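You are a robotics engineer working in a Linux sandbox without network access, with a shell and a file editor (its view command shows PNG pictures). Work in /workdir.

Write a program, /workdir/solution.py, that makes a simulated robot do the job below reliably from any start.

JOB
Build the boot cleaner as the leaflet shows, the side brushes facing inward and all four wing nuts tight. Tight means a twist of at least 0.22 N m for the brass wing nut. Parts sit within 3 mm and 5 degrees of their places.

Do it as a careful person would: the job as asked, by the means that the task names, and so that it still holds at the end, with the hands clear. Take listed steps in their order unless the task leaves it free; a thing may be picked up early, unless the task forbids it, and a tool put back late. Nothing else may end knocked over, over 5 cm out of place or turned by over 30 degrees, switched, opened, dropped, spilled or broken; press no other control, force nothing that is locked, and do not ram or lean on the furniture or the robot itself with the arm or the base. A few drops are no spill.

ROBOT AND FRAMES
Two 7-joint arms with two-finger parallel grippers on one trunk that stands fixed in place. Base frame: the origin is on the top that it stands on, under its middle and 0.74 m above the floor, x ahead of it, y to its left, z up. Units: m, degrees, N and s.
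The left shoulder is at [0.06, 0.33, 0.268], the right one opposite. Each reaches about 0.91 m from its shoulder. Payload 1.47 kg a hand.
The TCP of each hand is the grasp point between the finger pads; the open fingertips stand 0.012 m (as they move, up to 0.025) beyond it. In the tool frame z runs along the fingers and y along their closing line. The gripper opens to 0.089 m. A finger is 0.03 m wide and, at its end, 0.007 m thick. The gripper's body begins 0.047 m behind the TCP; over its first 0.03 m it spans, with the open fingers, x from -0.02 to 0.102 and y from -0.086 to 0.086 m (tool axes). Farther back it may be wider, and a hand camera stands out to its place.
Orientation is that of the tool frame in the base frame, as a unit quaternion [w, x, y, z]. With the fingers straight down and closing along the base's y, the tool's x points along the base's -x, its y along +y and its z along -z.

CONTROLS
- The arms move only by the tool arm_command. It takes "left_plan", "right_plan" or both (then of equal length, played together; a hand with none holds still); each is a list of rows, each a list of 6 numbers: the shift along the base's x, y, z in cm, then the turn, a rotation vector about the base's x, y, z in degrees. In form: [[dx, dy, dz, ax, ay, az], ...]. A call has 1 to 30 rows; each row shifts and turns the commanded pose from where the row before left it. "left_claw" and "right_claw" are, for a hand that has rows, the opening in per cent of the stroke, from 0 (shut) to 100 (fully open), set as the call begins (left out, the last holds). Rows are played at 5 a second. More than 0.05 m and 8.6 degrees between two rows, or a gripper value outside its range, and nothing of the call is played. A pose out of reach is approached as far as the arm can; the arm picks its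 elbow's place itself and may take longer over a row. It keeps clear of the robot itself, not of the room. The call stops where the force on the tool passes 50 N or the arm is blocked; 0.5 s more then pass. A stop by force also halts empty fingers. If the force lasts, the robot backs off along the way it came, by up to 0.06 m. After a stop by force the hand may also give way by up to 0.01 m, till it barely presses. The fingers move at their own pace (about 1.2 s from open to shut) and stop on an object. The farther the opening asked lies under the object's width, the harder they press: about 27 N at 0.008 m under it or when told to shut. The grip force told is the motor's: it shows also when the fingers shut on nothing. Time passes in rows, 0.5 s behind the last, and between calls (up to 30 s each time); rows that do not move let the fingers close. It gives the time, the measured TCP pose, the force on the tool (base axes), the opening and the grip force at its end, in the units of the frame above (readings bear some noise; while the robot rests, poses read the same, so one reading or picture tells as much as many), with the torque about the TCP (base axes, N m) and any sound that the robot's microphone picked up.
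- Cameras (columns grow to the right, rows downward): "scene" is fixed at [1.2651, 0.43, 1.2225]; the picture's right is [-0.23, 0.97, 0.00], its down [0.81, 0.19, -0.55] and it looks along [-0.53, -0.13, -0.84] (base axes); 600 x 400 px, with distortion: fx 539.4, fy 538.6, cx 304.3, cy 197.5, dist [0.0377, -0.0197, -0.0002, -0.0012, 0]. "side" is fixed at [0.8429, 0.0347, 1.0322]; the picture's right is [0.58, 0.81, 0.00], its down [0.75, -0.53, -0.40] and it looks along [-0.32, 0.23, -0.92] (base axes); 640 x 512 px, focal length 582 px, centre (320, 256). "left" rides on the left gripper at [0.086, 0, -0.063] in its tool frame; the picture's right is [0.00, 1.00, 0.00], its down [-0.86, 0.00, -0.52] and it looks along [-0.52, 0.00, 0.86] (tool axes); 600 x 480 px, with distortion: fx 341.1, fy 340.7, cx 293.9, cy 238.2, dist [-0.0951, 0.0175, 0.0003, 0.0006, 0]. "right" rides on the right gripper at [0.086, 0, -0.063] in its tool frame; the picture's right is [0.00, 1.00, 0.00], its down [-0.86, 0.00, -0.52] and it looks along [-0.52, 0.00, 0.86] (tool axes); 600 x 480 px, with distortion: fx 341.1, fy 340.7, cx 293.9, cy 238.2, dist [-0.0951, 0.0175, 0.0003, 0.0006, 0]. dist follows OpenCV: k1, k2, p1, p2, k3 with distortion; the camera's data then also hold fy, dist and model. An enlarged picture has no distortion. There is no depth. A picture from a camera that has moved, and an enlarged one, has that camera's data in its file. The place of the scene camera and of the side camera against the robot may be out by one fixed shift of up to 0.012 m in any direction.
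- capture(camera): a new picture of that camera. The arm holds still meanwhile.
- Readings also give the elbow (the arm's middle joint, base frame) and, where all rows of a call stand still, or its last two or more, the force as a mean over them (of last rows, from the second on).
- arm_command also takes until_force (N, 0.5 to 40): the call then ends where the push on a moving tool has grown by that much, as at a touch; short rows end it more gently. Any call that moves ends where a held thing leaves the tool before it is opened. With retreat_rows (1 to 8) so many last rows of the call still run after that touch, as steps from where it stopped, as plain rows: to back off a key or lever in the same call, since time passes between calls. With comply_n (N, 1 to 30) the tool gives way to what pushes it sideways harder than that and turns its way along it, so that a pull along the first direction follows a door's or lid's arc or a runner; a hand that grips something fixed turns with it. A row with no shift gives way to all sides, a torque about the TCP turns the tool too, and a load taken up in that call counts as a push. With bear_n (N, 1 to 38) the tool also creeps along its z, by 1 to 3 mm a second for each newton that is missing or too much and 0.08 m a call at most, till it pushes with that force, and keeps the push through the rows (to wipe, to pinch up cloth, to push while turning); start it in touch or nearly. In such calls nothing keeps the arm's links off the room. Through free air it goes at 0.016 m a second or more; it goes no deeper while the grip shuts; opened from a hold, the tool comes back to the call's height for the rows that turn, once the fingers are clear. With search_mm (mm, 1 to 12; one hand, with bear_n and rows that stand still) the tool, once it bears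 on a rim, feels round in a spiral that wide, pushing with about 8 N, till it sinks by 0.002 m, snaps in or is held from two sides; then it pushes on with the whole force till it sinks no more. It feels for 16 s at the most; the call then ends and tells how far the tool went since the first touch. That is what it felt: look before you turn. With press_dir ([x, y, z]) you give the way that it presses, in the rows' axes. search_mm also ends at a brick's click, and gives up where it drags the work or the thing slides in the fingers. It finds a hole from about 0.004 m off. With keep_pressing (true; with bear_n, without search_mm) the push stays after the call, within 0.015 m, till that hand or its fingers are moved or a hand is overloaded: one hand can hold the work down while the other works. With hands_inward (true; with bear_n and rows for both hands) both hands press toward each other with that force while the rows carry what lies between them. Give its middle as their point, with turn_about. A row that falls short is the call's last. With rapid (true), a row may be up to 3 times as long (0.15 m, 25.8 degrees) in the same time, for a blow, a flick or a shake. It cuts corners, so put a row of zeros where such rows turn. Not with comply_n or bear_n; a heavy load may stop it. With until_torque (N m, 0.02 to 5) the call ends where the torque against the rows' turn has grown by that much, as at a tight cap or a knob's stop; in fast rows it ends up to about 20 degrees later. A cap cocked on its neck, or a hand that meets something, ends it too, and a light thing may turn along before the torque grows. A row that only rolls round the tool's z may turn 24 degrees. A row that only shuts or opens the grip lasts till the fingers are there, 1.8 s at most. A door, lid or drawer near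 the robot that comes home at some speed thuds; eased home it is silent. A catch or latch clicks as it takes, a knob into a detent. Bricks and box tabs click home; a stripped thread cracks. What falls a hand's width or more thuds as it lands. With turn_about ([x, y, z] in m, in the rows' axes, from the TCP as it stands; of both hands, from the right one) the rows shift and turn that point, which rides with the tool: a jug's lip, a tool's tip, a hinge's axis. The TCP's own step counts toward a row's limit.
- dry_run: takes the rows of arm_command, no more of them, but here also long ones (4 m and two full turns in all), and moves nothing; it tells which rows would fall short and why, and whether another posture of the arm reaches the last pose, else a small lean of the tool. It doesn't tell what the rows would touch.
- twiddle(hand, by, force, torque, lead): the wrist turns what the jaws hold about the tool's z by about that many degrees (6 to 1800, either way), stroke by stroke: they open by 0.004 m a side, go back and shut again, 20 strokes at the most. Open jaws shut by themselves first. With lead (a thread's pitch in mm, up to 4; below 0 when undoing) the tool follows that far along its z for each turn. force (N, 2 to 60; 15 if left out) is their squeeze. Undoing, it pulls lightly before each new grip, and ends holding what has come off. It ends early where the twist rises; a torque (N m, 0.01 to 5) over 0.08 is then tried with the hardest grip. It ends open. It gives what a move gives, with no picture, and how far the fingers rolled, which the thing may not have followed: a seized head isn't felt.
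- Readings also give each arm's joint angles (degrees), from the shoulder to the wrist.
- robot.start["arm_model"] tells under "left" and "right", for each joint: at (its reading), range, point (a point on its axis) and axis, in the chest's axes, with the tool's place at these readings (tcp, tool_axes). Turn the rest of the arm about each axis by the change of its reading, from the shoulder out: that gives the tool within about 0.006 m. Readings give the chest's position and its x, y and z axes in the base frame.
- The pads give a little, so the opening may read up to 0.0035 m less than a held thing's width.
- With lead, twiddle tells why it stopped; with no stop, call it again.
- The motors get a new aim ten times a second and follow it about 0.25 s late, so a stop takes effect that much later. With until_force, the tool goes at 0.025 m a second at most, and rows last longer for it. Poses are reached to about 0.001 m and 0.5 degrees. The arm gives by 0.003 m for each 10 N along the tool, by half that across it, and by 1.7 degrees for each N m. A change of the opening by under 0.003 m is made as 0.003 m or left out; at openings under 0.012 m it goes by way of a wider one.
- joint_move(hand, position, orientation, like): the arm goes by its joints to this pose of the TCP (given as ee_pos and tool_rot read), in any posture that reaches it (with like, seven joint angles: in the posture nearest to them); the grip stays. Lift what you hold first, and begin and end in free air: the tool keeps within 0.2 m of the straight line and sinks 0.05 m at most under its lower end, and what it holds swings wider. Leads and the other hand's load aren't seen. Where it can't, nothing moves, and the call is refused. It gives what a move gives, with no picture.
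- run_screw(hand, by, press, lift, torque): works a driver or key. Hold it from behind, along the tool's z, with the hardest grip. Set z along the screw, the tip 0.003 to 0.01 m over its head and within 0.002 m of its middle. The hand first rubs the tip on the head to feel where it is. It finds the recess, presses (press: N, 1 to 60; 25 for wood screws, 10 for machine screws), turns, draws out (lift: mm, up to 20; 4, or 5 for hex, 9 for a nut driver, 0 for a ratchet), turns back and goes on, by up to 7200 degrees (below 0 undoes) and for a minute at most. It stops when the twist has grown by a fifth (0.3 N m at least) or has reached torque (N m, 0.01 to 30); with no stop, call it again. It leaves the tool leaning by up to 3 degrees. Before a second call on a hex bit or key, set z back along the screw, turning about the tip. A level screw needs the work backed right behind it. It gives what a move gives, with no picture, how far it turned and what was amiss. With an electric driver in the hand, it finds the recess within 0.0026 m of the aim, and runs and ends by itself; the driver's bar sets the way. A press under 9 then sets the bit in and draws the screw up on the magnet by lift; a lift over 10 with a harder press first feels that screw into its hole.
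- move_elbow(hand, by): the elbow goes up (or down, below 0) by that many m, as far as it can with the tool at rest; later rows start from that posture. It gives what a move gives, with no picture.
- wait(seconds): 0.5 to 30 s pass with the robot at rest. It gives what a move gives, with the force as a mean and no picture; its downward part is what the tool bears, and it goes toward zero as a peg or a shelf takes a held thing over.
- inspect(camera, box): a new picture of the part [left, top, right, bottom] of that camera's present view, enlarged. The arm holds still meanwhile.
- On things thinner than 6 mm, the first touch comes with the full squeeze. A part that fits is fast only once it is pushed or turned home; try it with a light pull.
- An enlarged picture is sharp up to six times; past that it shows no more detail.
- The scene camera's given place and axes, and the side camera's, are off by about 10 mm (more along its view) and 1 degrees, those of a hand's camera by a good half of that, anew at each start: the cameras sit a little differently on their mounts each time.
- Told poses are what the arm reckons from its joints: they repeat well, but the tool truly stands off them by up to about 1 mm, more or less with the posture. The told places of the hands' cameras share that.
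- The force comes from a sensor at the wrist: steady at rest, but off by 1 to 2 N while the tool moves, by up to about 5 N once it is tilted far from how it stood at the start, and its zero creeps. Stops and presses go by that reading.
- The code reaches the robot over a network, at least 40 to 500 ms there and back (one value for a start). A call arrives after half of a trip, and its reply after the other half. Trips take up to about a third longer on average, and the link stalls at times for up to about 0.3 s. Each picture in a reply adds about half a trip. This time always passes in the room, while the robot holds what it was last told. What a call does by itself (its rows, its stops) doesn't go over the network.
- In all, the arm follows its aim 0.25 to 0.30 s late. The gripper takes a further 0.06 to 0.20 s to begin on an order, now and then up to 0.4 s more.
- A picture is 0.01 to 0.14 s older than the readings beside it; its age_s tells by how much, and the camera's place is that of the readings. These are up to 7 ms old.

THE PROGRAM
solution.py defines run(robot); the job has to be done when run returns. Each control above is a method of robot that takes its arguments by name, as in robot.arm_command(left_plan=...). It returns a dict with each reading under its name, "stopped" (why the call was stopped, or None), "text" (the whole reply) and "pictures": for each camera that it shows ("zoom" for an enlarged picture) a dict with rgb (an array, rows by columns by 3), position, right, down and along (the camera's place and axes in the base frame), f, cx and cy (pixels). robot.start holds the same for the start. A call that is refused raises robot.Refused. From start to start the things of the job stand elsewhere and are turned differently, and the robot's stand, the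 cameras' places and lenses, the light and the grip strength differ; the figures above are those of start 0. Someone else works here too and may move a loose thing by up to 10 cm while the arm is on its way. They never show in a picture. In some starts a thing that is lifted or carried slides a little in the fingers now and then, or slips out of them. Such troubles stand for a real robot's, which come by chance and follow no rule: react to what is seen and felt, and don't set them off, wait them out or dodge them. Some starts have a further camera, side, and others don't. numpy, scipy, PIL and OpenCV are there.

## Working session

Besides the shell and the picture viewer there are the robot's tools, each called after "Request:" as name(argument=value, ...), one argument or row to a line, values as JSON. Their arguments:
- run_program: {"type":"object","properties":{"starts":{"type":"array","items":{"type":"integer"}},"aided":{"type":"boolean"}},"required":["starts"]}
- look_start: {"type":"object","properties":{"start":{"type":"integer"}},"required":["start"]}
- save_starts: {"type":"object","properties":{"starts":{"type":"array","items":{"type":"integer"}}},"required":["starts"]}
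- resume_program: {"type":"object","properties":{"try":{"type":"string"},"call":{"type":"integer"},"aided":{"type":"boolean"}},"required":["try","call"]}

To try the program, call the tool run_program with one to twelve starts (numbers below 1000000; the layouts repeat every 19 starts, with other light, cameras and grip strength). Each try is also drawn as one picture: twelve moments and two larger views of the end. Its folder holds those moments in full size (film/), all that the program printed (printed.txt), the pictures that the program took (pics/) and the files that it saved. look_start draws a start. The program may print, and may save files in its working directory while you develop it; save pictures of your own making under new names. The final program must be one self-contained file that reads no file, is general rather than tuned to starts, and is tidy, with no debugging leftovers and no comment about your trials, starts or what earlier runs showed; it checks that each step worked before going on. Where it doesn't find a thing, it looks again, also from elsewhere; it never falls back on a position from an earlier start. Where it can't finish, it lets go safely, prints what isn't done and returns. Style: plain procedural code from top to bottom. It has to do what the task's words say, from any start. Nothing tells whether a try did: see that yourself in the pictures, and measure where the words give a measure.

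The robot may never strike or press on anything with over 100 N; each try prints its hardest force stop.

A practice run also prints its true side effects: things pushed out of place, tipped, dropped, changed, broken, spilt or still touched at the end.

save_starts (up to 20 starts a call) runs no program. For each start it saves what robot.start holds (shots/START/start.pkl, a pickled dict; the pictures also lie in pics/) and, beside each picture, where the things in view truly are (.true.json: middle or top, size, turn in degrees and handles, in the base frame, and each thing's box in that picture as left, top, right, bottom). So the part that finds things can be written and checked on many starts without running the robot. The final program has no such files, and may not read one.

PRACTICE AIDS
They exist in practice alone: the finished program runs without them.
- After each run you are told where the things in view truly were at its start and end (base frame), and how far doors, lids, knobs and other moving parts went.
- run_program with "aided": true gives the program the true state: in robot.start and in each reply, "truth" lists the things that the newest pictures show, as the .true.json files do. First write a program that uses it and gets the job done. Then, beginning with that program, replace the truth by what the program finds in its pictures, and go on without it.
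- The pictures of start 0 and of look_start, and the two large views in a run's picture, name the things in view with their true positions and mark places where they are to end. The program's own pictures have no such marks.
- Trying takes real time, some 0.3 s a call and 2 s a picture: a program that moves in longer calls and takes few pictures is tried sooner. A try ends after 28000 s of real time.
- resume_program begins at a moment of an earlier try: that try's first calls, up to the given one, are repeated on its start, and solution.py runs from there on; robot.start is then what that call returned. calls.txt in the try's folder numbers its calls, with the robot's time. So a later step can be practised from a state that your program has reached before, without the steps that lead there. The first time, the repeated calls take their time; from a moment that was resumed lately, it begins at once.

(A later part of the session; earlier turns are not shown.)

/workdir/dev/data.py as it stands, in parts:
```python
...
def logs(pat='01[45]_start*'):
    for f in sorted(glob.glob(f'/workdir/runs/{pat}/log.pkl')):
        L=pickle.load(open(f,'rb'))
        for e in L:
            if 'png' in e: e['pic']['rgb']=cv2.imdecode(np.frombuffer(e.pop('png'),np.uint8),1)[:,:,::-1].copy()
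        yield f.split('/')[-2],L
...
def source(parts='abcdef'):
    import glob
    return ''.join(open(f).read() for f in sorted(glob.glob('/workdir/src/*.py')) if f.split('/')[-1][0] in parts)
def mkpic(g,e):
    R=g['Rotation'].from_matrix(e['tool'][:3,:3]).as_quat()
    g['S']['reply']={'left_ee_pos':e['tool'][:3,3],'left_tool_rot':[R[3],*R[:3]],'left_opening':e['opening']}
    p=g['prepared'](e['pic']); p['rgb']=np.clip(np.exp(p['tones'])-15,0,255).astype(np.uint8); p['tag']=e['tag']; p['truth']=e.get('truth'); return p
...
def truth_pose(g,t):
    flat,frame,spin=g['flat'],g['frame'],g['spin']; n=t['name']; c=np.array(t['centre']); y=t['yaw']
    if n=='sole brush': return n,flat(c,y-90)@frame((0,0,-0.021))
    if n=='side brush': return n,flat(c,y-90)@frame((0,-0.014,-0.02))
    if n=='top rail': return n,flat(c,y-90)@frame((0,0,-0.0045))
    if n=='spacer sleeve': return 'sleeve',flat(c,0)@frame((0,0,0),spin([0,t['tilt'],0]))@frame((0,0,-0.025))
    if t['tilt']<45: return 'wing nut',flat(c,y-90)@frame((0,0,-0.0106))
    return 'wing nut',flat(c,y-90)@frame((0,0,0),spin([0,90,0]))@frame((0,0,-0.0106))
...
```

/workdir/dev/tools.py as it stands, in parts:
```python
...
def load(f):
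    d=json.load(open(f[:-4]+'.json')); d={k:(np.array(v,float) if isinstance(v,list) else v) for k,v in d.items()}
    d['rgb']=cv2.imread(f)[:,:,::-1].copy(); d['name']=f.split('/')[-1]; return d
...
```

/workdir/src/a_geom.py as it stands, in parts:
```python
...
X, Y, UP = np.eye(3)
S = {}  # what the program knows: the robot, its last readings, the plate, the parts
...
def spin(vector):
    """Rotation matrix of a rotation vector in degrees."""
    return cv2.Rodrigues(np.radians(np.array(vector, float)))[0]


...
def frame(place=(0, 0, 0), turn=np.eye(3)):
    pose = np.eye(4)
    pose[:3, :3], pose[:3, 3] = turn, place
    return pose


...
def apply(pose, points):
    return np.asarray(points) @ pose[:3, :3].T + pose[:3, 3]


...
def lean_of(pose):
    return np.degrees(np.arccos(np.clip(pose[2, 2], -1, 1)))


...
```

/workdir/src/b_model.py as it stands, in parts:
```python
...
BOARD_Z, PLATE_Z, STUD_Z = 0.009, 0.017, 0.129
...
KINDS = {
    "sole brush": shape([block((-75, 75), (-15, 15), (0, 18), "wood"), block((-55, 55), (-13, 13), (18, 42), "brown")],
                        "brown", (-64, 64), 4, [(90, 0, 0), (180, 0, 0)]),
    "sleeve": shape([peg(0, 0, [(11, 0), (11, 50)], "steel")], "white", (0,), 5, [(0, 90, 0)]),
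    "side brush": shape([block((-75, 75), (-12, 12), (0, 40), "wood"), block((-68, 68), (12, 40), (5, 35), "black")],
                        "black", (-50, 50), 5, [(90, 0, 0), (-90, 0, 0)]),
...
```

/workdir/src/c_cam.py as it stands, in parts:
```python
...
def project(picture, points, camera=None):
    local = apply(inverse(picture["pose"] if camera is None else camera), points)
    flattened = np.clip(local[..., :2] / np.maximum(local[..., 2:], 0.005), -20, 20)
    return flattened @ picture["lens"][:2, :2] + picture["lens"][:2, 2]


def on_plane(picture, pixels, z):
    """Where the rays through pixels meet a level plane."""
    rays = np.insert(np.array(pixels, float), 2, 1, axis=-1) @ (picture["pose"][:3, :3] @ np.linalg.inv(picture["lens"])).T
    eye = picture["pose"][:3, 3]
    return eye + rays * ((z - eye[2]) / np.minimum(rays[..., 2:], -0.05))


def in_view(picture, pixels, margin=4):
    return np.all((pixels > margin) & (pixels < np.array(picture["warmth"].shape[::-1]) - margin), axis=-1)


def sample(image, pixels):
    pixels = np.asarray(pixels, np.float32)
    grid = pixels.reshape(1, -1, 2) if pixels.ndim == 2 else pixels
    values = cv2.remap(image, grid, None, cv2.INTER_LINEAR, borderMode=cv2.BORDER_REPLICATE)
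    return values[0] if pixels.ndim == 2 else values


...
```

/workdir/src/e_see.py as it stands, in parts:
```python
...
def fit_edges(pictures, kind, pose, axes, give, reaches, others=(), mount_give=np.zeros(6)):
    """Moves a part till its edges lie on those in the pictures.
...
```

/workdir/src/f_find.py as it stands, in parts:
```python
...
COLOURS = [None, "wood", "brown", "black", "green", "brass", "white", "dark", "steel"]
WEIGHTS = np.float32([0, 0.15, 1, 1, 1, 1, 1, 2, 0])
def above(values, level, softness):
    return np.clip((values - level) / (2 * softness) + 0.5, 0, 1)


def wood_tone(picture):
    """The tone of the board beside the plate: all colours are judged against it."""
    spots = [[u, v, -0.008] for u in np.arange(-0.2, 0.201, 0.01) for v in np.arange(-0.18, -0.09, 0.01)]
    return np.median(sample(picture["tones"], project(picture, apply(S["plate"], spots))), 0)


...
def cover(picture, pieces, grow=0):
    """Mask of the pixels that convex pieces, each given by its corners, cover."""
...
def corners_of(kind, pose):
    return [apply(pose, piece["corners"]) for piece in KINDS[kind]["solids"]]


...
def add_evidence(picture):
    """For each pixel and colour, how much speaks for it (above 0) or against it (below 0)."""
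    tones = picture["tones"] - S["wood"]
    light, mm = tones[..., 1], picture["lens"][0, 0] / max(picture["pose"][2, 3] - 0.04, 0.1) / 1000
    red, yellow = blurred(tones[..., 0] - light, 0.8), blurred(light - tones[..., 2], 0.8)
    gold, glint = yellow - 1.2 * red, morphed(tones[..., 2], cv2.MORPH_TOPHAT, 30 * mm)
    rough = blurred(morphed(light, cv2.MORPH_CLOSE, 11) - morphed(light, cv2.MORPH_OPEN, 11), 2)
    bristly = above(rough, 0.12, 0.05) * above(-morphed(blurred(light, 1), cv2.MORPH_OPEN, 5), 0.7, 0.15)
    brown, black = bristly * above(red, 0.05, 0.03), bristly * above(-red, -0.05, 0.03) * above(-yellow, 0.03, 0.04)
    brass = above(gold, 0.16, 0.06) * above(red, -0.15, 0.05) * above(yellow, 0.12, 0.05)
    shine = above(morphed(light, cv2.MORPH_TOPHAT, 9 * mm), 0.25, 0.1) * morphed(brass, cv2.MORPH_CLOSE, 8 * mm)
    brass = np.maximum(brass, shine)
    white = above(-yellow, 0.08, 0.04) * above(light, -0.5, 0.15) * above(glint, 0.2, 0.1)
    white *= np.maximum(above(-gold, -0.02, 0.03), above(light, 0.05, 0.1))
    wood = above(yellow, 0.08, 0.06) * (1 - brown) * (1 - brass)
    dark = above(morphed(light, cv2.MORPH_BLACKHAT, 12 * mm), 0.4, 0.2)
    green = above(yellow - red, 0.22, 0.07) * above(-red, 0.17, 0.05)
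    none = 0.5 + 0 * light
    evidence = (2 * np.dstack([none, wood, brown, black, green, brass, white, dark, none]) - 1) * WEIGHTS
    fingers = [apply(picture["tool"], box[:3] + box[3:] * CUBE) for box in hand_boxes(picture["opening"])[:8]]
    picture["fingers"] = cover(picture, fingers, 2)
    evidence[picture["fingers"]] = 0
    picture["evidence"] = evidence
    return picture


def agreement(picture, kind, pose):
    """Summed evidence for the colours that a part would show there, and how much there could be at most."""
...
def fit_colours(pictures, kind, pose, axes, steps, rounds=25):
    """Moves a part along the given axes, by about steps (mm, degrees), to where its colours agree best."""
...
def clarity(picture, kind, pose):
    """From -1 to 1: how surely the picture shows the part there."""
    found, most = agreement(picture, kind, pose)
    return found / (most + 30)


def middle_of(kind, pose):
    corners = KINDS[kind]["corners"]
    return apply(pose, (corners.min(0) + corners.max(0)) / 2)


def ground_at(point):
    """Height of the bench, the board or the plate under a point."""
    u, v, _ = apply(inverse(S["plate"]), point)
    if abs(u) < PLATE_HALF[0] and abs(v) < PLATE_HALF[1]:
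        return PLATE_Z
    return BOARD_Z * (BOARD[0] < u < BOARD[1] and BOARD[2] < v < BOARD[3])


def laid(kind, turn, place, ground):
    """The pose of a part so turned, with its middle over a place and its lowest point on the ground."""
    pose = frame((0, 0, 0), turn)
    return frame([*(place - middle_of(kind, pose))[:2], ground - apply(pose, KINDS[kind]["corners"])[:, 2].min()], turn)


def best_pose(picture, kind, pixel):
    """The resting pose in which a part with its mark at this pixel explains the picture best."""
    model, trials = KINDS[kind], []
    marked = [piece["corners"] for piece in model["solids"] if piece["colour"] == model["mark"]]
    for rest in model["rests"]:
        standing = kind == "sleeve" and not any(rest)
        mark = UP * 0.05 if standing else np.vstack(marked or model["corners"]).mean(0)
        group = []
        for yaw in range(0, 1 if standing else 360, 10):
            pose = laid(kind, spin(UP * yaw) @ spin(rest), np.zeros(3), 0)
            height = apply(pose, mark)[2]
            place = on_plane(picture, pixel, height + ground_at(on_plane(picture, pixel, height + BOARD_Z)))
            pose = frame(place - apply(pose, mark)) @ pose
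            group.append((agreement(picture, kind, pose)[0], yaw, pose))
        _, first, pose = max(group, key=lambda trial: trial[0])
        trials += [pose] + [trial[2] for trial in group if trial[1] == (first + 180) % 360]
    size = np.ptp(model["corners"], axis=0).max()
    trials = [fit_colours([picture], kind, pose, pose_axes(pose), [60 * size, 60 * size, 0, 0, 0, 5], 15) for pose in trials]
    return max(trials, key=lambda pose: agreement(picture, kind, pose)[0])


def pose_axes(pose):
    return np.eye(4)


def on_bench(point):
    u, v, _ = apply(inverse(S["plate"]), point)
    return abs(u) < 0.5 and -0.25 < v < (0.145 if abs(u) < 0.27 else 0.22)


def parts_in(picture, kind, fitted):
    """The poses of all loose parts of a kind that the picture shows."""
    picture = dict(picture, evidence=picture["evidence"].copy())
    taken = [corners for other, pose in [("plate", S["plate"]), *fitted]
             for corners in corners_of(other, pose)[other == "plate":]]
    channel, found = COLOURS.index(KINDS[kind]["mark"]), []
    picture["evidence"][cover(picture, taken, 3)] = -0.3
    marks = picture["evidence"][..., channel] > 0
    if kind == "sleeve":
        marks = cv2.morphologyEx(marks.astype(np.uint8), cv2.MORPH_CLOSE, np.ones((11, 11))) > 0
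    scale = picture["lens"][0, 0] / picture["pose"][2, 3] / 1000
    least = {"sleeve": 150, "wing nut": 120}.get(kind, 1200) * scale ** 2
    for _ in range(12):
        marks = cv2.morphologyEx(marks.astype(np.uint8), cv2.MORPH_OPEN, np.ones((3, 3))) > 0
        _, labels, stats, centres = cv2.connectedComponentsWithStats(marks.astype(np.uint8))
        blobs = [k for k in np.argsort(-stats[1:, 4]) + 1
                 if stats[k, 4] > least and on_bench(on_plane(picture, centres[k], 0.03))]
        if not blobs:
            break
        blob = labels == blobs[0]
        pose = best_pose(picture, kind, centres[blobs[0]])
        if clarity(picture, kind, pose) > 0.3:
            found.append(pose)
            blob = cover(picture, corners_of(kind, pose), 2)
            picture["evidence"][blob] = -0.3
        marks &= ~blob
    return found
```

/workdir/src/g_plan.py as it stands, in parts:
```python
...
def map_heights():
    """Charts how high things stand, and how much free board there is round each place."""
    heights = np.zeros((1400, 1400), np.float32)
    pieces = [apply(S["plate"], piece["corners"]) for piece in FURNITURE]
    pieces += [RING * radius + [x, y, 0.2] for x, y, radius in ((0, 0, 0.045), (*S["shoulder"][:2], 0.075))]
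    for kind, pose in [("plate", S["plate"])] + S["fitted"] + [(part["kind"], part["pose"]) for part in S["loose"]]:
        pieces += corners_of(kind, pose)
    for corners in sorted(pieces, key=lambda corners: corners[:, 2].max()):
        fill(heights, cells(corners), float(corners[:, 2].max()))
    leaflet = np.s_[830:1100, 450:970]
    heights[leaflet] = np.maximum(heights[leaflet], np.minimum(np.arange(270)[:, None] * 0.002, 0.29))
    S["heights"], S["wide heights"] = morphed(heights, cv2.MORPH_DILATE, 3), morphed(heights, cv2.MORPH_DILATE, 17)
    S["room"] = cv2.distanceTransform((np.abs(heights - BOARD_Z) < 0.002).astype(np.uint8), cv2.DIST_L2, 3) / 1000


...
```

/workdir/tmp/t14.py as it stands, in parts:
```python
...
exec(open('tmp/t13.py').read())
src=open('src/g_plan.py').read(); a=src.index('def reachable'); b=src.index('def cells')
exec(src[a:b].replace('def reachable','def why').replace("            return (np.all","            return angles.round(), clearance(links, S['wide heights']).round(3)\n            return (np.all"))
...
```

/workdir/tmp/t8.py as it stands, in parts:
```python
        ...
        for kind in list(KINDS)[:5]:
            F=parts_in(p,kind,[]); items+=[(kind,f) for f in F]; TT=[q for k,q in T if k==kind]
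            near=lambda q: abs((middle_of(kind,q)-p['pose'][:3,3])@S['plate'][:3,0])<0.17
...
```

View /workdir/tmp/a.png

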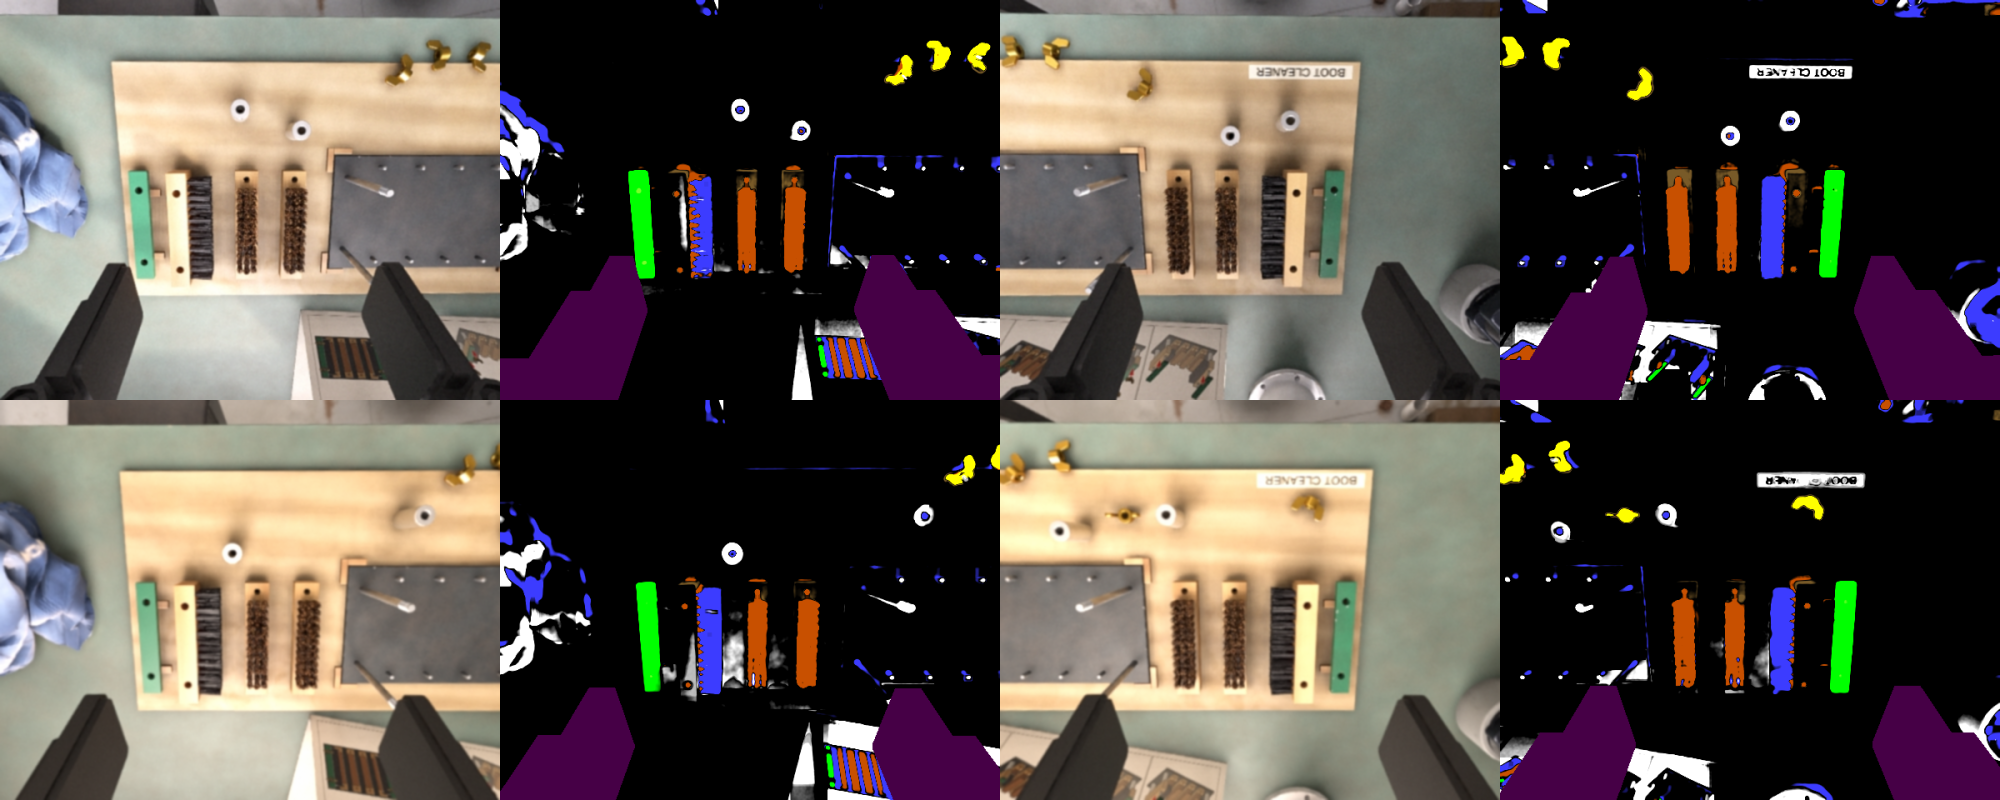

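```bash
cd /workdir && python - <<'E'
import re
p='src/f_find.py'; s=open(p).read()
s=s.replace('''    spots = [[u, v, -0.008] for u in np.arange(-0.2, 0.201, 0.01) for v in np.arange(-0.18, -0.09, 0.01)]
    return np.median(sample(picture["tones"], project(picture, apply(S["plate"], spots))), 0)
''','''    spots = [[u, v, -0.008] for u in np.arange(-0.3, 0.3, 0.005) for v in np.arange(-0.19, -0.09, 0.005)]
    tones = sample(picture["tones"], project(picture, apply(S["plate"], spots)))
    usual = np.median(tones, 0)
    tones = tones[np.abs(tones - usual).max(1) < 0.35]
    unclipped = tones[tones[:, 0] <= max(np.log(263), np.percentile(tones[:, 0], 3))]
    return usual[1] + np.median(unclipped - unclipped[:, 1:2], 0)
''')
s=s.replace('''    brown, black = bristly * above(red, 0.05, 0.03), bristly * above(-red, -0.05, 0.03) * above(-yellow, 0.03, 0.04)
''','''    brown = bristly * (1 + above(red, 0.05, 0.03)) / 2
    black = bristly * (1 + above(-red, -0.05, 0.03) * above(-yellow, 0.03, 0.04)) / 2
''')
s=s.replace("wood = above(yellow, 0.08, 0.06) * (1 - brown) * (1 - brass)","wood = above(yellow, 0.05, 0.08) * (1 - bristly) * (1 - brass)")
s=s.replace("pose_axes(pose), [60","np.eye(4), [60")
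s=s.replace('''def pose_axes(pose):
    return np.eye(4)


''','')
s=s.replace('''def parts_in(picture, kind, fitted):
    """The poses of all loose parts of a kind that the picture shows."""
    picture = dict(picture, evidence=picture["evidence"].copy())
    taken = [corners for other, pose in [("plate", S["plate"]), *fitted]
             for corners in corners_of(other, pose)[other == "plate":]]
    channel, found = COLOURS.index(KINDS[kind]["mark"]), []
    picture["evidence"][cover(picture, taken, 3)] = -0.3
    marks = picture["evidence"][..., channel] > 0
''','''def known(but=None):
    """Kind and pose of everything whose place is known."""
    return [("plate", S["plate"])] + [(part["kind"], part["pose"]) for part in S["fitted"] + S["loose"] if part is not but]


def without(picture, things):
    """A copy of the picture in which these things count for no colour."""
    taken = [corners for kind, pose in things for corners in corners_of(kind, pose)[kind == "plate":]]
    return dict(picture, evidence=np.where(cover(picture, taken, 2)[..., None], -0.3 * WEIGHTS, picture["evidence"]))


def parts_in(picture, kind):
    """The poses of the parts of a kind that the picture shows and that aren't known yet."""
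    picture, found = without(picture, known()), []
    marks = picture["evidence"][..., COLOURS.index(KINDS[kind]["mark"])] > 0.3
''')
s=s.replace('''            found.append(pose)
            blob = cover(picture, corners_of(kind, pose), 2)
            picture["evidence"][blob] = -0.3
        marks &= ~blob
    return found
''','''            picture, blob = without(picture, [(kind, pose)]), cover(picture, corners_of(kind, pose), 2)
            found.append(pose)
        marks &= ~blob
    return found
''')
open(p,'w').write(s)
p='src/g_plan.py'; s=open(p).read()
s=s.replace('''for kind, pose in [("plate", S["plate"])] + S["fitted"] + [(part["kind"], part["pose"]) for part in S["loose"]]:''','for kind, pose in known():')
open(p,'w').write(s)
p='tmp/t8.py'; s=open(p).read()
s=s.replace("F=parts_in(p,kind,[]);","S['fitted']=[]; S['loose']=[dict(kind=k,pose=q) for k,q in items]; F=parts_in(p,kind);")
open(p,'w').write(s)
E
(OMP_NUM_THREADS=1 python tmp/t8.py '01[45]_start2*' > tmp/o1 &  OMP_NUM_THREADS=1 python tmp/t8.py '015_start3*' > tmp/o2; wait); cat tmp/o1 tmp/o2
```

```text
014_start20 1 FALSE sleeve [ 118.6 -250.3    7.3] 0.4
015_start24 0 TURN sole brush [ 3.1 10.8 -6.  -0.  90.  61.9]
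015_start27 0 TURN sole brush [ 3.  11.1 -6.   0.8 90.  68. ]
5.556930065155029
sole brush 28 mean [-0.5  0.7 -0.4  0.3  6.4 65.5] std [ 1.2  3.   1.5  0.7 23.2  7.1] max [ 3.1 11.1  6.   2.  90.  77.9] min clar 52.32900242693531
sleeve 32 mean [-0.7  1.  -0.   0.   0.  72.6] std [0.5 0.7 0.  0.  0.  9.1] max [ 2.   2.6  0.   0.   0.  84.2] min clar 47.24148358670895
side brush 14 mean [-0.6  1.  -0.  -0.1  0.  64.3] std [ 0.6  0.9  0.   0.3  0.  10.3] max [ 1.6  2.8  0.   0.7  0.  76.9] min clar 40.339015471819486
top rail 14 mean [-2.2  2.5 -7.5 -0.1  0.  85.8] std [2.4 2.6 0.  0.3 0.  4. ] max [ 5.4  6.1  7.5  0.9  0.  90.9] min clar 74.24739972180745
wing nut 34 mean [ 0.3  0.3  0.1  0.4  0.  67.7] std [ 0.5  0.9  0.4  2.4  0.  12.1] max [ 1.3  2.1  1.7  7.7  0.  84.5] min clar 35.22870484699826
015_start30 0 TURN sole brush [ 1.9 10.8 -6.   0.9 90.  64.7]
015_start30 0 FALSE sleeve [ 204.3 -245.     8.5] 0.57
015_start30 0 FALSE sleeve [ 153.9 -245.     8.5] 0.74
015_start30 0 FALSE sleeve [ 251.4 -244.8    8.5] 0.5
015_start30 0 FALSE sleeve [ 228.7 -245.1    8.5] 0.65
015_start30 0 FALSE sleeve [ 182.6 -245.1    8.5] 0.71
015_start30 0 FALSE sleeve [ 272.1 -245.2    8.5] 0.73
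015_start30 0 FALSE sleeve [ 135.5 -245.     8.5] 0.44
015_start30 1 FALSE sleeve [  26.5 -244.2    8.5] 0.71
015_start30 1 FALSE sleeve [  70.9 -244.4    8.5] 0.56
015_start30 1 FALSE sleeve [ -29.1 -244.2    8.5] 0.8
015_start30 1 FALSE sleeve [  99.2 -244.     8.5] 0.42
015_start30 1 FALSE sleeve [   0.8 -243.2    8.5] 0.51
015_start30 2 TURN sole brush [-8.5 -3.2 -6.  -0.1 90.  69.3]
015_start30 2 FALSE sleeve [-443.6 -247.5    8.5] 0.74
015_start32 0 TURN sole brush [ 1.6  9.1 -6.   0.5 90.  55.5]
015_start32 0 TURN sole brush [-10.1  -3.7  -6.    1.2  90.   44.5]
015_start32 1 TURN wing nut [ 2.7 -3.2  0.3 19.8  0.  41. ]
015_start32 2 TURN sole brush [-7.1 -8.1 -6.   0.2 90.  69.8]
015_start32 2 TURN sole brush [-11.1  -4.5  -6.   -0.4  90.   63.1]
015_start32 2 FALSE sleeve [-445.1 -248.9    8. ] 0.71
015_start32 2 FALSE sleeve [-132.1   52.7   17. ] 0.34
015_start33 0 TURN sole brush [ 4.6  9.3 -6.   0.6 90.  66.9]
015_start33 0 TURN sole brush [-8.3 -3.  -6.   0.2 90.  58. ]
015_start36 0 TURN wing nut [ -1.1   3.8   2.7  97.  -90.   61.3]
015_start37 1 FALSE sleeve [ 119.7 -248.7    8.6] 0.42
3.814987897872925
sole brush 29 mean [-2.1  0.2 -1.7  0.2 24.8 62.9] std [ 3.5  3.9  2.7  0.7 40.2  7.3] max [11.1 10.8  6.   1.4 90.  79.9] min clar 44.48728384786664
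sleeve 33 mean [-0.7  0.8 -0.   0.   0.  76.1] std [0.6 0.8 0.  0.  0.  4.1] max [ 1.9  1.9  0.   0.   0.  81.9] min clar 64.995731389861
side brush 14 mean [-0.3  0.5 -0.6  0.1  0.  65.2] std [0.9 0.8 2.3 0.5 0.  7.2] max [ 2.1  1.4  9.   1.2  0.  76.9] min clar 51.084438630148284
top rail 14 mean [-2.   2.1 -7.5 -0.1  0.  84.9] std [2.4 2.4 0.  0.2 0.  2.9] max [ 5.3  5.3  7.5  0.3  0.  90. ] min clar 79.83353100336583
wing nut 36 mean [-0.2  0.1  0.2  3.8 -2.5 67.7] std [ 1.1  1.4  0.6 16.2 14.8 11.1] max [ 2.7  3.8  2.7 97.  90.  82.1] min clar 37.695752234555115
```

```bash
cd /workdir && python - <<'E'
p='src/f_find.py'; s=open(p).read()
a=s.index('def best_pose('); b=s.index('def on_bench(')
s=s[:a]+'''def refined(pictures, kind, pose):
    """A resting part's pose fitted to the pictures, and a score for the fit."""
    size, share = 60 * np.ptp(KINDS[kind]["corners"], axis=0).max(), 0
    pose = fit_colours(pictures, kind, pose, np.eye(4), [size, size, 0, 0, 0, 5], 15)
    if size > 5:
        pose, share = fit_edges(pictures, kind, pose, np.eye(4), [3, 3, 0, 0, 0, 2], [3, 2, 1.2, 0.8])
    return pose, share + np.mean([clarity(picture, kind, pose) for picture in pictures])


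def best_pose(pictures, kind, pixel):
    """The resting pose in which a part, its mark at this pixel of the first picture, explains the pictures best."""
    model, trials = KINDS[kind], []
    marked = [piece["corners"] for piece in model["solids"] if piece["colour"] == model["mark"]]
    for rest in model["rests"]:
        standing = kind == "sleeve" and not any(rest)
        mark = UP * 0.05 if standing else np.vstack(marked or model["corners"]).mean(0)
        group = []
        for yaw in range(0, 1 if standing else 360, 10):
            pose = laid(kind, spin(UP * yaw) @ spin(rest), np.zeros(3), 0)
            height = apply(pose, mark)[2]
            place = on_plane(pictures[0], pixel, height + ground_at(on_plane(pictures[0], pixel, height + BOARD_Z)))
            pose = frame(place - apply(pose, mark)) @ pose
            group.append((agreement(pictures[0], kind, pose)[0], yaw, pose))
        _, first, pose = max(group, key=lambda trial: trial[0])
        trials += [pose] + [trial[2] for trial in group if trial[1] == (first + 180) % 360]
    trials = [refined(pictures, kind, pose) for pose in trials]
    return max(trials, key=lambda trial: trial[1] + (sum(
        agreement(picture, kind, trial[0])[0] for picture in pictures) / max(
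        sum(agreement(picture, kind, other[0])[1] + 30 for picture in pictures) for other in trials)))[0]


'''+s[b:]
s=s.replace("best_pose(picture, kind, centres","best_pose([picture], kind, centres")
open(p,'w').write(s)
p='src/b_model.py'; s=open(p).read()
s=s.replace('"white", (0,), 5, [(0, 90, 0)]),','"white", (0,), 5),')
open(p,'w').write(s)
E
(OMP_NUM_THREADS=1 python tmp/t8.py '01[45]_start2*' > tmp/o1 &  OMP_NUM_THREADS=1 python tmp/t8.py '015_start3*' > tmp/o2; wait); cat tmp/o1 tmp/o2
```

```text
014_start20 0 TURN sole brush [ 4.1  7.7 -6.   0.1 90.  58.6]
014_start20 1 FALSE sleeve [ 118.6 -250.3    7.3] 0.4
014_start21 0 TURN sole brush [ 3.9  9.  -6.  -0.1 90.  63.4]
015_start24 0 TURN sole brush [ 2.8 10.4 -6.   0.  90.  61.2]
015_start27 0 TURN sole brush [-7.7 -3.3 -6.   0.  90.  62.1]
4.262639760971069
sole brush 28 mean [-1.   1.3 -0.9  0.2 12.9 63.9] std [ 2.1  3.   2.1  0.8 31.5  6.8] max [ 7.7 10.4  6.   1.8 90.  76.9] min clar 52.06745452751785
sleeve 32 mean [-0.7  1.  -0.   0.   0.  72.6] std [0.5 0.7 0.  0.  0.  9.1] max [ 2.   2.6  0.   0.   0.  84.2] min clar 47.24148358670895
side brush 14 mean [-0.9  1.  -0.   0.1  0.  63.4] std [ 0.7  0.8  0.   0.2  0.  10.4] max [ 2.   2.5  0.   0.4  0.  75.6] min clar 39.68502481905226
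top rail 14 mean [-2.2  2.5 -7.5 -0.   0.  84.2] std [2.1 2.4 0.  0.1 0.  4. ] max [ 4.7  6.5  7.5  0.2  0.  89.6] min clar 72.43042684981556
wing nut 34 mean [ 0.3  0.3  0.1  0.4  0.  67.7] std [ 0.5  0.9  0.4  2.4  0.  12.1] max [ 1.3  2.1  1.7  7.7  0.  84.5] min clar 35.22870484699826
015_start30 0 FALSE sleeve [ 204.3 -245.     8.5] 0.57
015_start30 0 FALSE sleeve [ 153.9 -245.     8.5] 0.74
015_start30 0 FALSE sleeve [ 251.4 -244.8    8.5] 0.5
015_start30 0 FALSE sleeve [ 228.7 -245.1    8.5] 0.65
015_start30 0 FALSE sleeve [ 182.6 -245.1    8.5] 0.71
015_start30 0 FALSE sleeve [ 272.1 -245.2    8.5] 0.73
015_start30 0 FALSE sleeve [ 135.5 -245.     8.5] 0.44
015_start30 1 FALSE sleeve [  26.5 -244.2    8.5] 0.71
015_start30 1 FALSE sleeve [  70.9 -244.4    8.5] 0.56
015_start30 1 FALSE sleeve [ -29.1 -244.2    8.5] 0.8
015_start30 1 FALSE sleeve [  99.2 -244.     8.5] 0.42
015_start30 1 FALSE sleeve [   0.8 -243.2    8.5] 0.51
015_start30 2 FALSE sleeve [-443.6 -247.5    8.5] 0.74
015_start32 0 TURN sole brush [ 2.2  9.9 -6.   0.1 90.  53.4]
015_start32 0 TURN sole brush [-10.   -3.3  -6.    0.4  90.   44.4]
015_start32 1 TURN wing nut [ 2.7 -3.2  0.3 19.8  0.  41. ]
015_start32 2 TURN sole brush [-7.4 -8.5 -6.   0.2 90.  69.6]
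015_start32 2 FALSE sleeve [-445.1 -248.9    8. ] 0.71
015_start32 2 FALSE sleeve [-132.1   52.7   17. ] 0.34
015_start33 0 TURN sole brush [ 5.1  9.1 -6.   0.2 90.  57.1]
015_start34 0 TURN sole brush [ 3.3 10.1 -6.  -0.  90.  56.5]
015_start36 0 TURN sole brush [ 1.4 10.3 -6.  -0.  90.  67.3]
015_start36 0 TURN wing nut [ -1.1   3.8   2.7  97.  -90.   61.3]
015_start37 1 FALSE sleeve [ 119.7 -248.7    8.6] 0.42
3.955562114715576
sole brush 29 mean [-1.2  1.2 -1.2  0.2 18.6 59.1] std [ 2.7  4.   2.4  0.8 36.5  7.8] max [10.  10.3  6.   1.7 90.  74. ] min clar 44.359221152214424
sleeve 33 mean [-0.7  0.8 -0.   0.   0.  76.1] std [0.6 0.8 0.  0.  0.  4.1] max [ 1.9  1.9  0.   0.   0.  81.9] min clar 64.995731389861
side brush 14 mean [-0.6  0.5 -0.6 -0.   0.  64. ] std [0.8 1.1 2.3 0.3 0.  7.7] max [ 2.   2.9  9.   0.8  0.  74.7] min clar 48.51909088556341
top rail 14 mean [-1.9  2.  -7.5 -0.   0.  83.8] std [2.1 2.2 0.  0.1 0.  2.9] max [ 5.   5.1  7.5  0.2  0.  88.2] min clar 78.58490438887638
wing nut 36 mean [-0.2  0.1  0.2  3.8 -2.5 67.7] std [ 1.1  1.4  0.6 16.2 14.8 11.1] max [ 2.7  3.8  2.7 97.  90.  82.1] min clar 37.695752234555115
```

```bash
cd /workdir && python - <<'E'
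p='src/f_find.py'; s=open(p).read()
a=s.index('def refined('); b=s.index('def on_bench(')
s=s[:a]+'''def refined(pictures, kind, pose):
    """A resting part's pose fitted to the pictures, and the share of its edges that they show there."""
    size = 60 * np.ptp(KINDS[kind]["corners"], axis=0).max()
    pose = fit_colours(pictures, kind, pose, np.eye(4), [size, size, 0, 0, 0, 5], 15)
    if kind == "wing nut":
        return pose, 1.0
    return fit_edges(pictures, kind, pose, np.eye(4), [3, 3, 0, 0, 0, 2], [3, 2, 1.2, 0.8])


def best_pose(pictures, kind, pixel):
    """Pose and share for the way of resting in which a part, its mark at this pixel, explains the pictures best."""
    model, trials = KINDS[kind], []
    marked = [piece["corners"] for piece in model["solids"] if piece["colour"] == model["mark"]]
    for rest in model["rests"]:
        standing = kind == "sleeve" and not any(rest)
        mark = UP * 0.05 if standing else np.vstack(marked or model["corners"]).mean(0)
        group = []
        for yaw in range(0, 1 if standing else 360, 10):
            pose = laid(kind, spin(UP * yaw) @ spin(rest), np.zeros(3), 0)
            height = apply(pose, mark)[2]
            place = on_plane(pictures[0], pixel, height + ground_at(on_plane(pictures[0], pixel, height + BOARD_Z)))
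            pose = frame(place - apply(pose, mark)) @ pose
            group.append((agreement(pictures[0], kind, pose)[0], yaw, pose))
        _, first, pose = max(group, key=lambda trial: trial[0])
        trials += [pose] + [trial[2] for trial in group if trial[1] == (first + 180) % 360]
    trials = [refined(pictures, kind, pose) for pose in trials]
    found = np.array([sum(agreement(picture, kind, pose)[0] for picture in pictures) for pose, _ in trials])
    usual = [0.1 * (lean_of(pose) < 45 and kind != "wing nut") + share for pose, share in trials]
    return trials[np.argmax(found / (np.abs(found).max() + 1) + usual)]


'''+s[b:]
s=s.replace('''        pose = best_pose([picture], kind, centres[blobs[0]])
        if clarity(picture, kind, pose) > 0.3:
''','''        pose, share = best_pose([picture], kind, centres[blobs[0]])
        S["dbg"].append((kind, pose, share, clarity(picture, kind, pose)))
        if clarity(picture, kind, pose) > 0.3:
''')
open(p,'w').write(s)
E
cat > tmp/t17.py <<'E'
import sys,time; sys.path.insert(0,'/workdir/dev')
from data import *
exec(source()); g=globals(); np.set_printoptions(precision=2,suppress=True,linewidth=200)
cal=pickle.load(open('tmp/cal.pkl','rb')); St={}
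for n,L in logs(*sys.argv[1:]):
    S['mount'],S['plate']=cal[n]; pics=[mkpic(g,e) for e in L if 'pic' in e]; S['wood']=wood_tone(pics[5]); t0=time.time()
    TT=[truth_pose(g,t) for p in pics for t in p['truth']]
    for ip,p in enumerate(pics[4:7]):
        add_evidence(p); items=[]; S['dbg']=[]
        for kind in list(KINDS)[:5]:
            S['fitted']=[]; S['loose']=[dict(kind=k,pose=q) for k,q in items]; items+=[(kind,f) for f in parts_in(p,kind)]
        for kind,f,sh,cl in S['dbg']:
            if cl<0.15: continue
            d,q=min([(np.linalg.norm(middle_of(kind,f)-middle_of(kind,q)),q) for k,q in TT if k==kind],key=lambda x:x[0])
            vis=in_view(p,project(p,apply(f,KINDS[kind]['corners']))).mean()
            St.setdefault((kind,'false' if d>0.02 else 'turn' if abs(lean_of(f)-lean_of(q))>40 else 'true',vis>0.9),[]).append((sh,cl))
for k,v in sorted(St.items()): v=np.array(v); print(k,len(v),'share',np.percentile(v[:,0],[0,10,50,90,100]),'clar',np.percentile(v[:,1],[0,10,50,90,100]))
E
(OMP_NUM_THREADS=1 python tmp/t17.py '01[45]_start2*' > tmp/o1 &  OMP_NUM_THREADS=1 python tmp/t17.py '015_start3*' > tmp/o2; wait); cat tmp/o1 tmp/o2
```

```text
('side brush', 'false', np.False_) 1 share [0.32 0.32 0.32 0.32 0.32] clar [0.6 0.6 0.6 0.6 0.6]
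('side brush', 'true', np.False_) 13 share [0.   0.   0.25 0.65 0.79] clar [0.63 0.67 0.78 0.89 0.9 ]
('side brush', 'true', np.True_) 14 share [0.24 0.29 0.37 0.56 0.57] clar [0.4  0.49 0.65 0.75 0.76]
('sleeve', 'false', np.False_) 3 share [0.17 0.17 0.18 0.19 0.19] clar [0.44 0.5  0.75 0.76 0.76]
('sleeve', 'false', np.True_) 1 share [0.12 0.12 0.12 0.12 0.12] clar [0.32 0.32 0.32 0.32 0.32]
('sleeve', 'true', np.False_) 3 share [0.3  0.31 0.35 0.57 0.62] clar [0.61 0.62 0.66 0.68 0.68]
('sleeve', 'true', np.True_) 48 share [0.3  0.33 0.43 0.57 0.66] clar [0.15 0.47 0.68 0.79 0.84]
('sole brush', 'true', np.True_) 56 share [0.14 0.17 0.33 0.54 0.69] clar [0.51 0.55 0.68 0.78 0.85]
('top rail', 'true', np.True_) 14 share [0.49 0.51 0.57 0.64 0.65] clar [0.72 0.81 0.85 0.88 0.9 ]
('wing nut', 'true', np.False_) 4 share [1. 1. 1. 1. 1.] clar [0.54 0.55 0.62 0.77 0.82]
('wing nut', 'true', np.True_) 55 share [1. 1. 1. 1. 1.] clar [0.33 0.44 0.7  0.78 0.85]
('side brush', 'false', np.False_) 1 share [0.23 0.23 0.23 0.23 0.23] clar [0.72 0.72 0.72 0.72 0.72]
('side brush', 'true', np.False_) 13 share [0.   0.   0.19 0.72 0.74] clar [0.37 0.59 0.82 0.86 0.9 ]
('side brush', 'true', np.True_) 14 share [0.28 0.31 0.39 0.52 0.55] clar [0.49 0.54 0.63 0.73 0.75]
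('sleeve', 'false', np.False_) 33 share [0.   0.   0.06 0.16 0.25] clar [0.16 0.25 0.55 0.78 0.8 ]
('sleeve', 'false', np.True_) 1 share [0.09 0.09 0.09 0.09 0.09] clar [0.25 0.25 0.25 0.25 0.25]
('sleeve', 'true', np.False_) 3 share [0.28 0.3  0.36 0.57 0.62] clar [0.56 0.57 0.57 0.7  0.73]
('sleeve', 'true', np.True_) 50 share [0.27 0.31 0.43 0.54 0.61] clar [0.18 0.55 0.71 0.78 0.81]
('sole brush', 'true', np.True_) 56 share [0.12 0.17 0.33 0.47 0.64] clar [0.35 0.5  0.66 0.75 0.79]
('top rail', 'true', np.True_) 14 share [0.41 0.47 0.58 0.62 0.65] clar [0.79 0.79 0.84 0.87 0.88]
('wing nut', 'true', np.False_) 2 share [1. 1. 1. 1. 1.] clar [0.59 0.6  0.64 0.68 0.69]
('wing nut', 'true', np.True_) 48 share [1. 1. 1. 1. 1.] clar [0.38 0.54 0.7  0.8  0.82]
('wing nut', 'turn', np.False_) 1 share [1. 1. 1. 1. 1.] clar [0.63 0.63 0.63 0.63 0.63]
('wing nut', 'turn', np.True_) 4 share [1. 1. 1. 1. 1.] clar [0.61 0.62 0.67 0.74 0.75]
```

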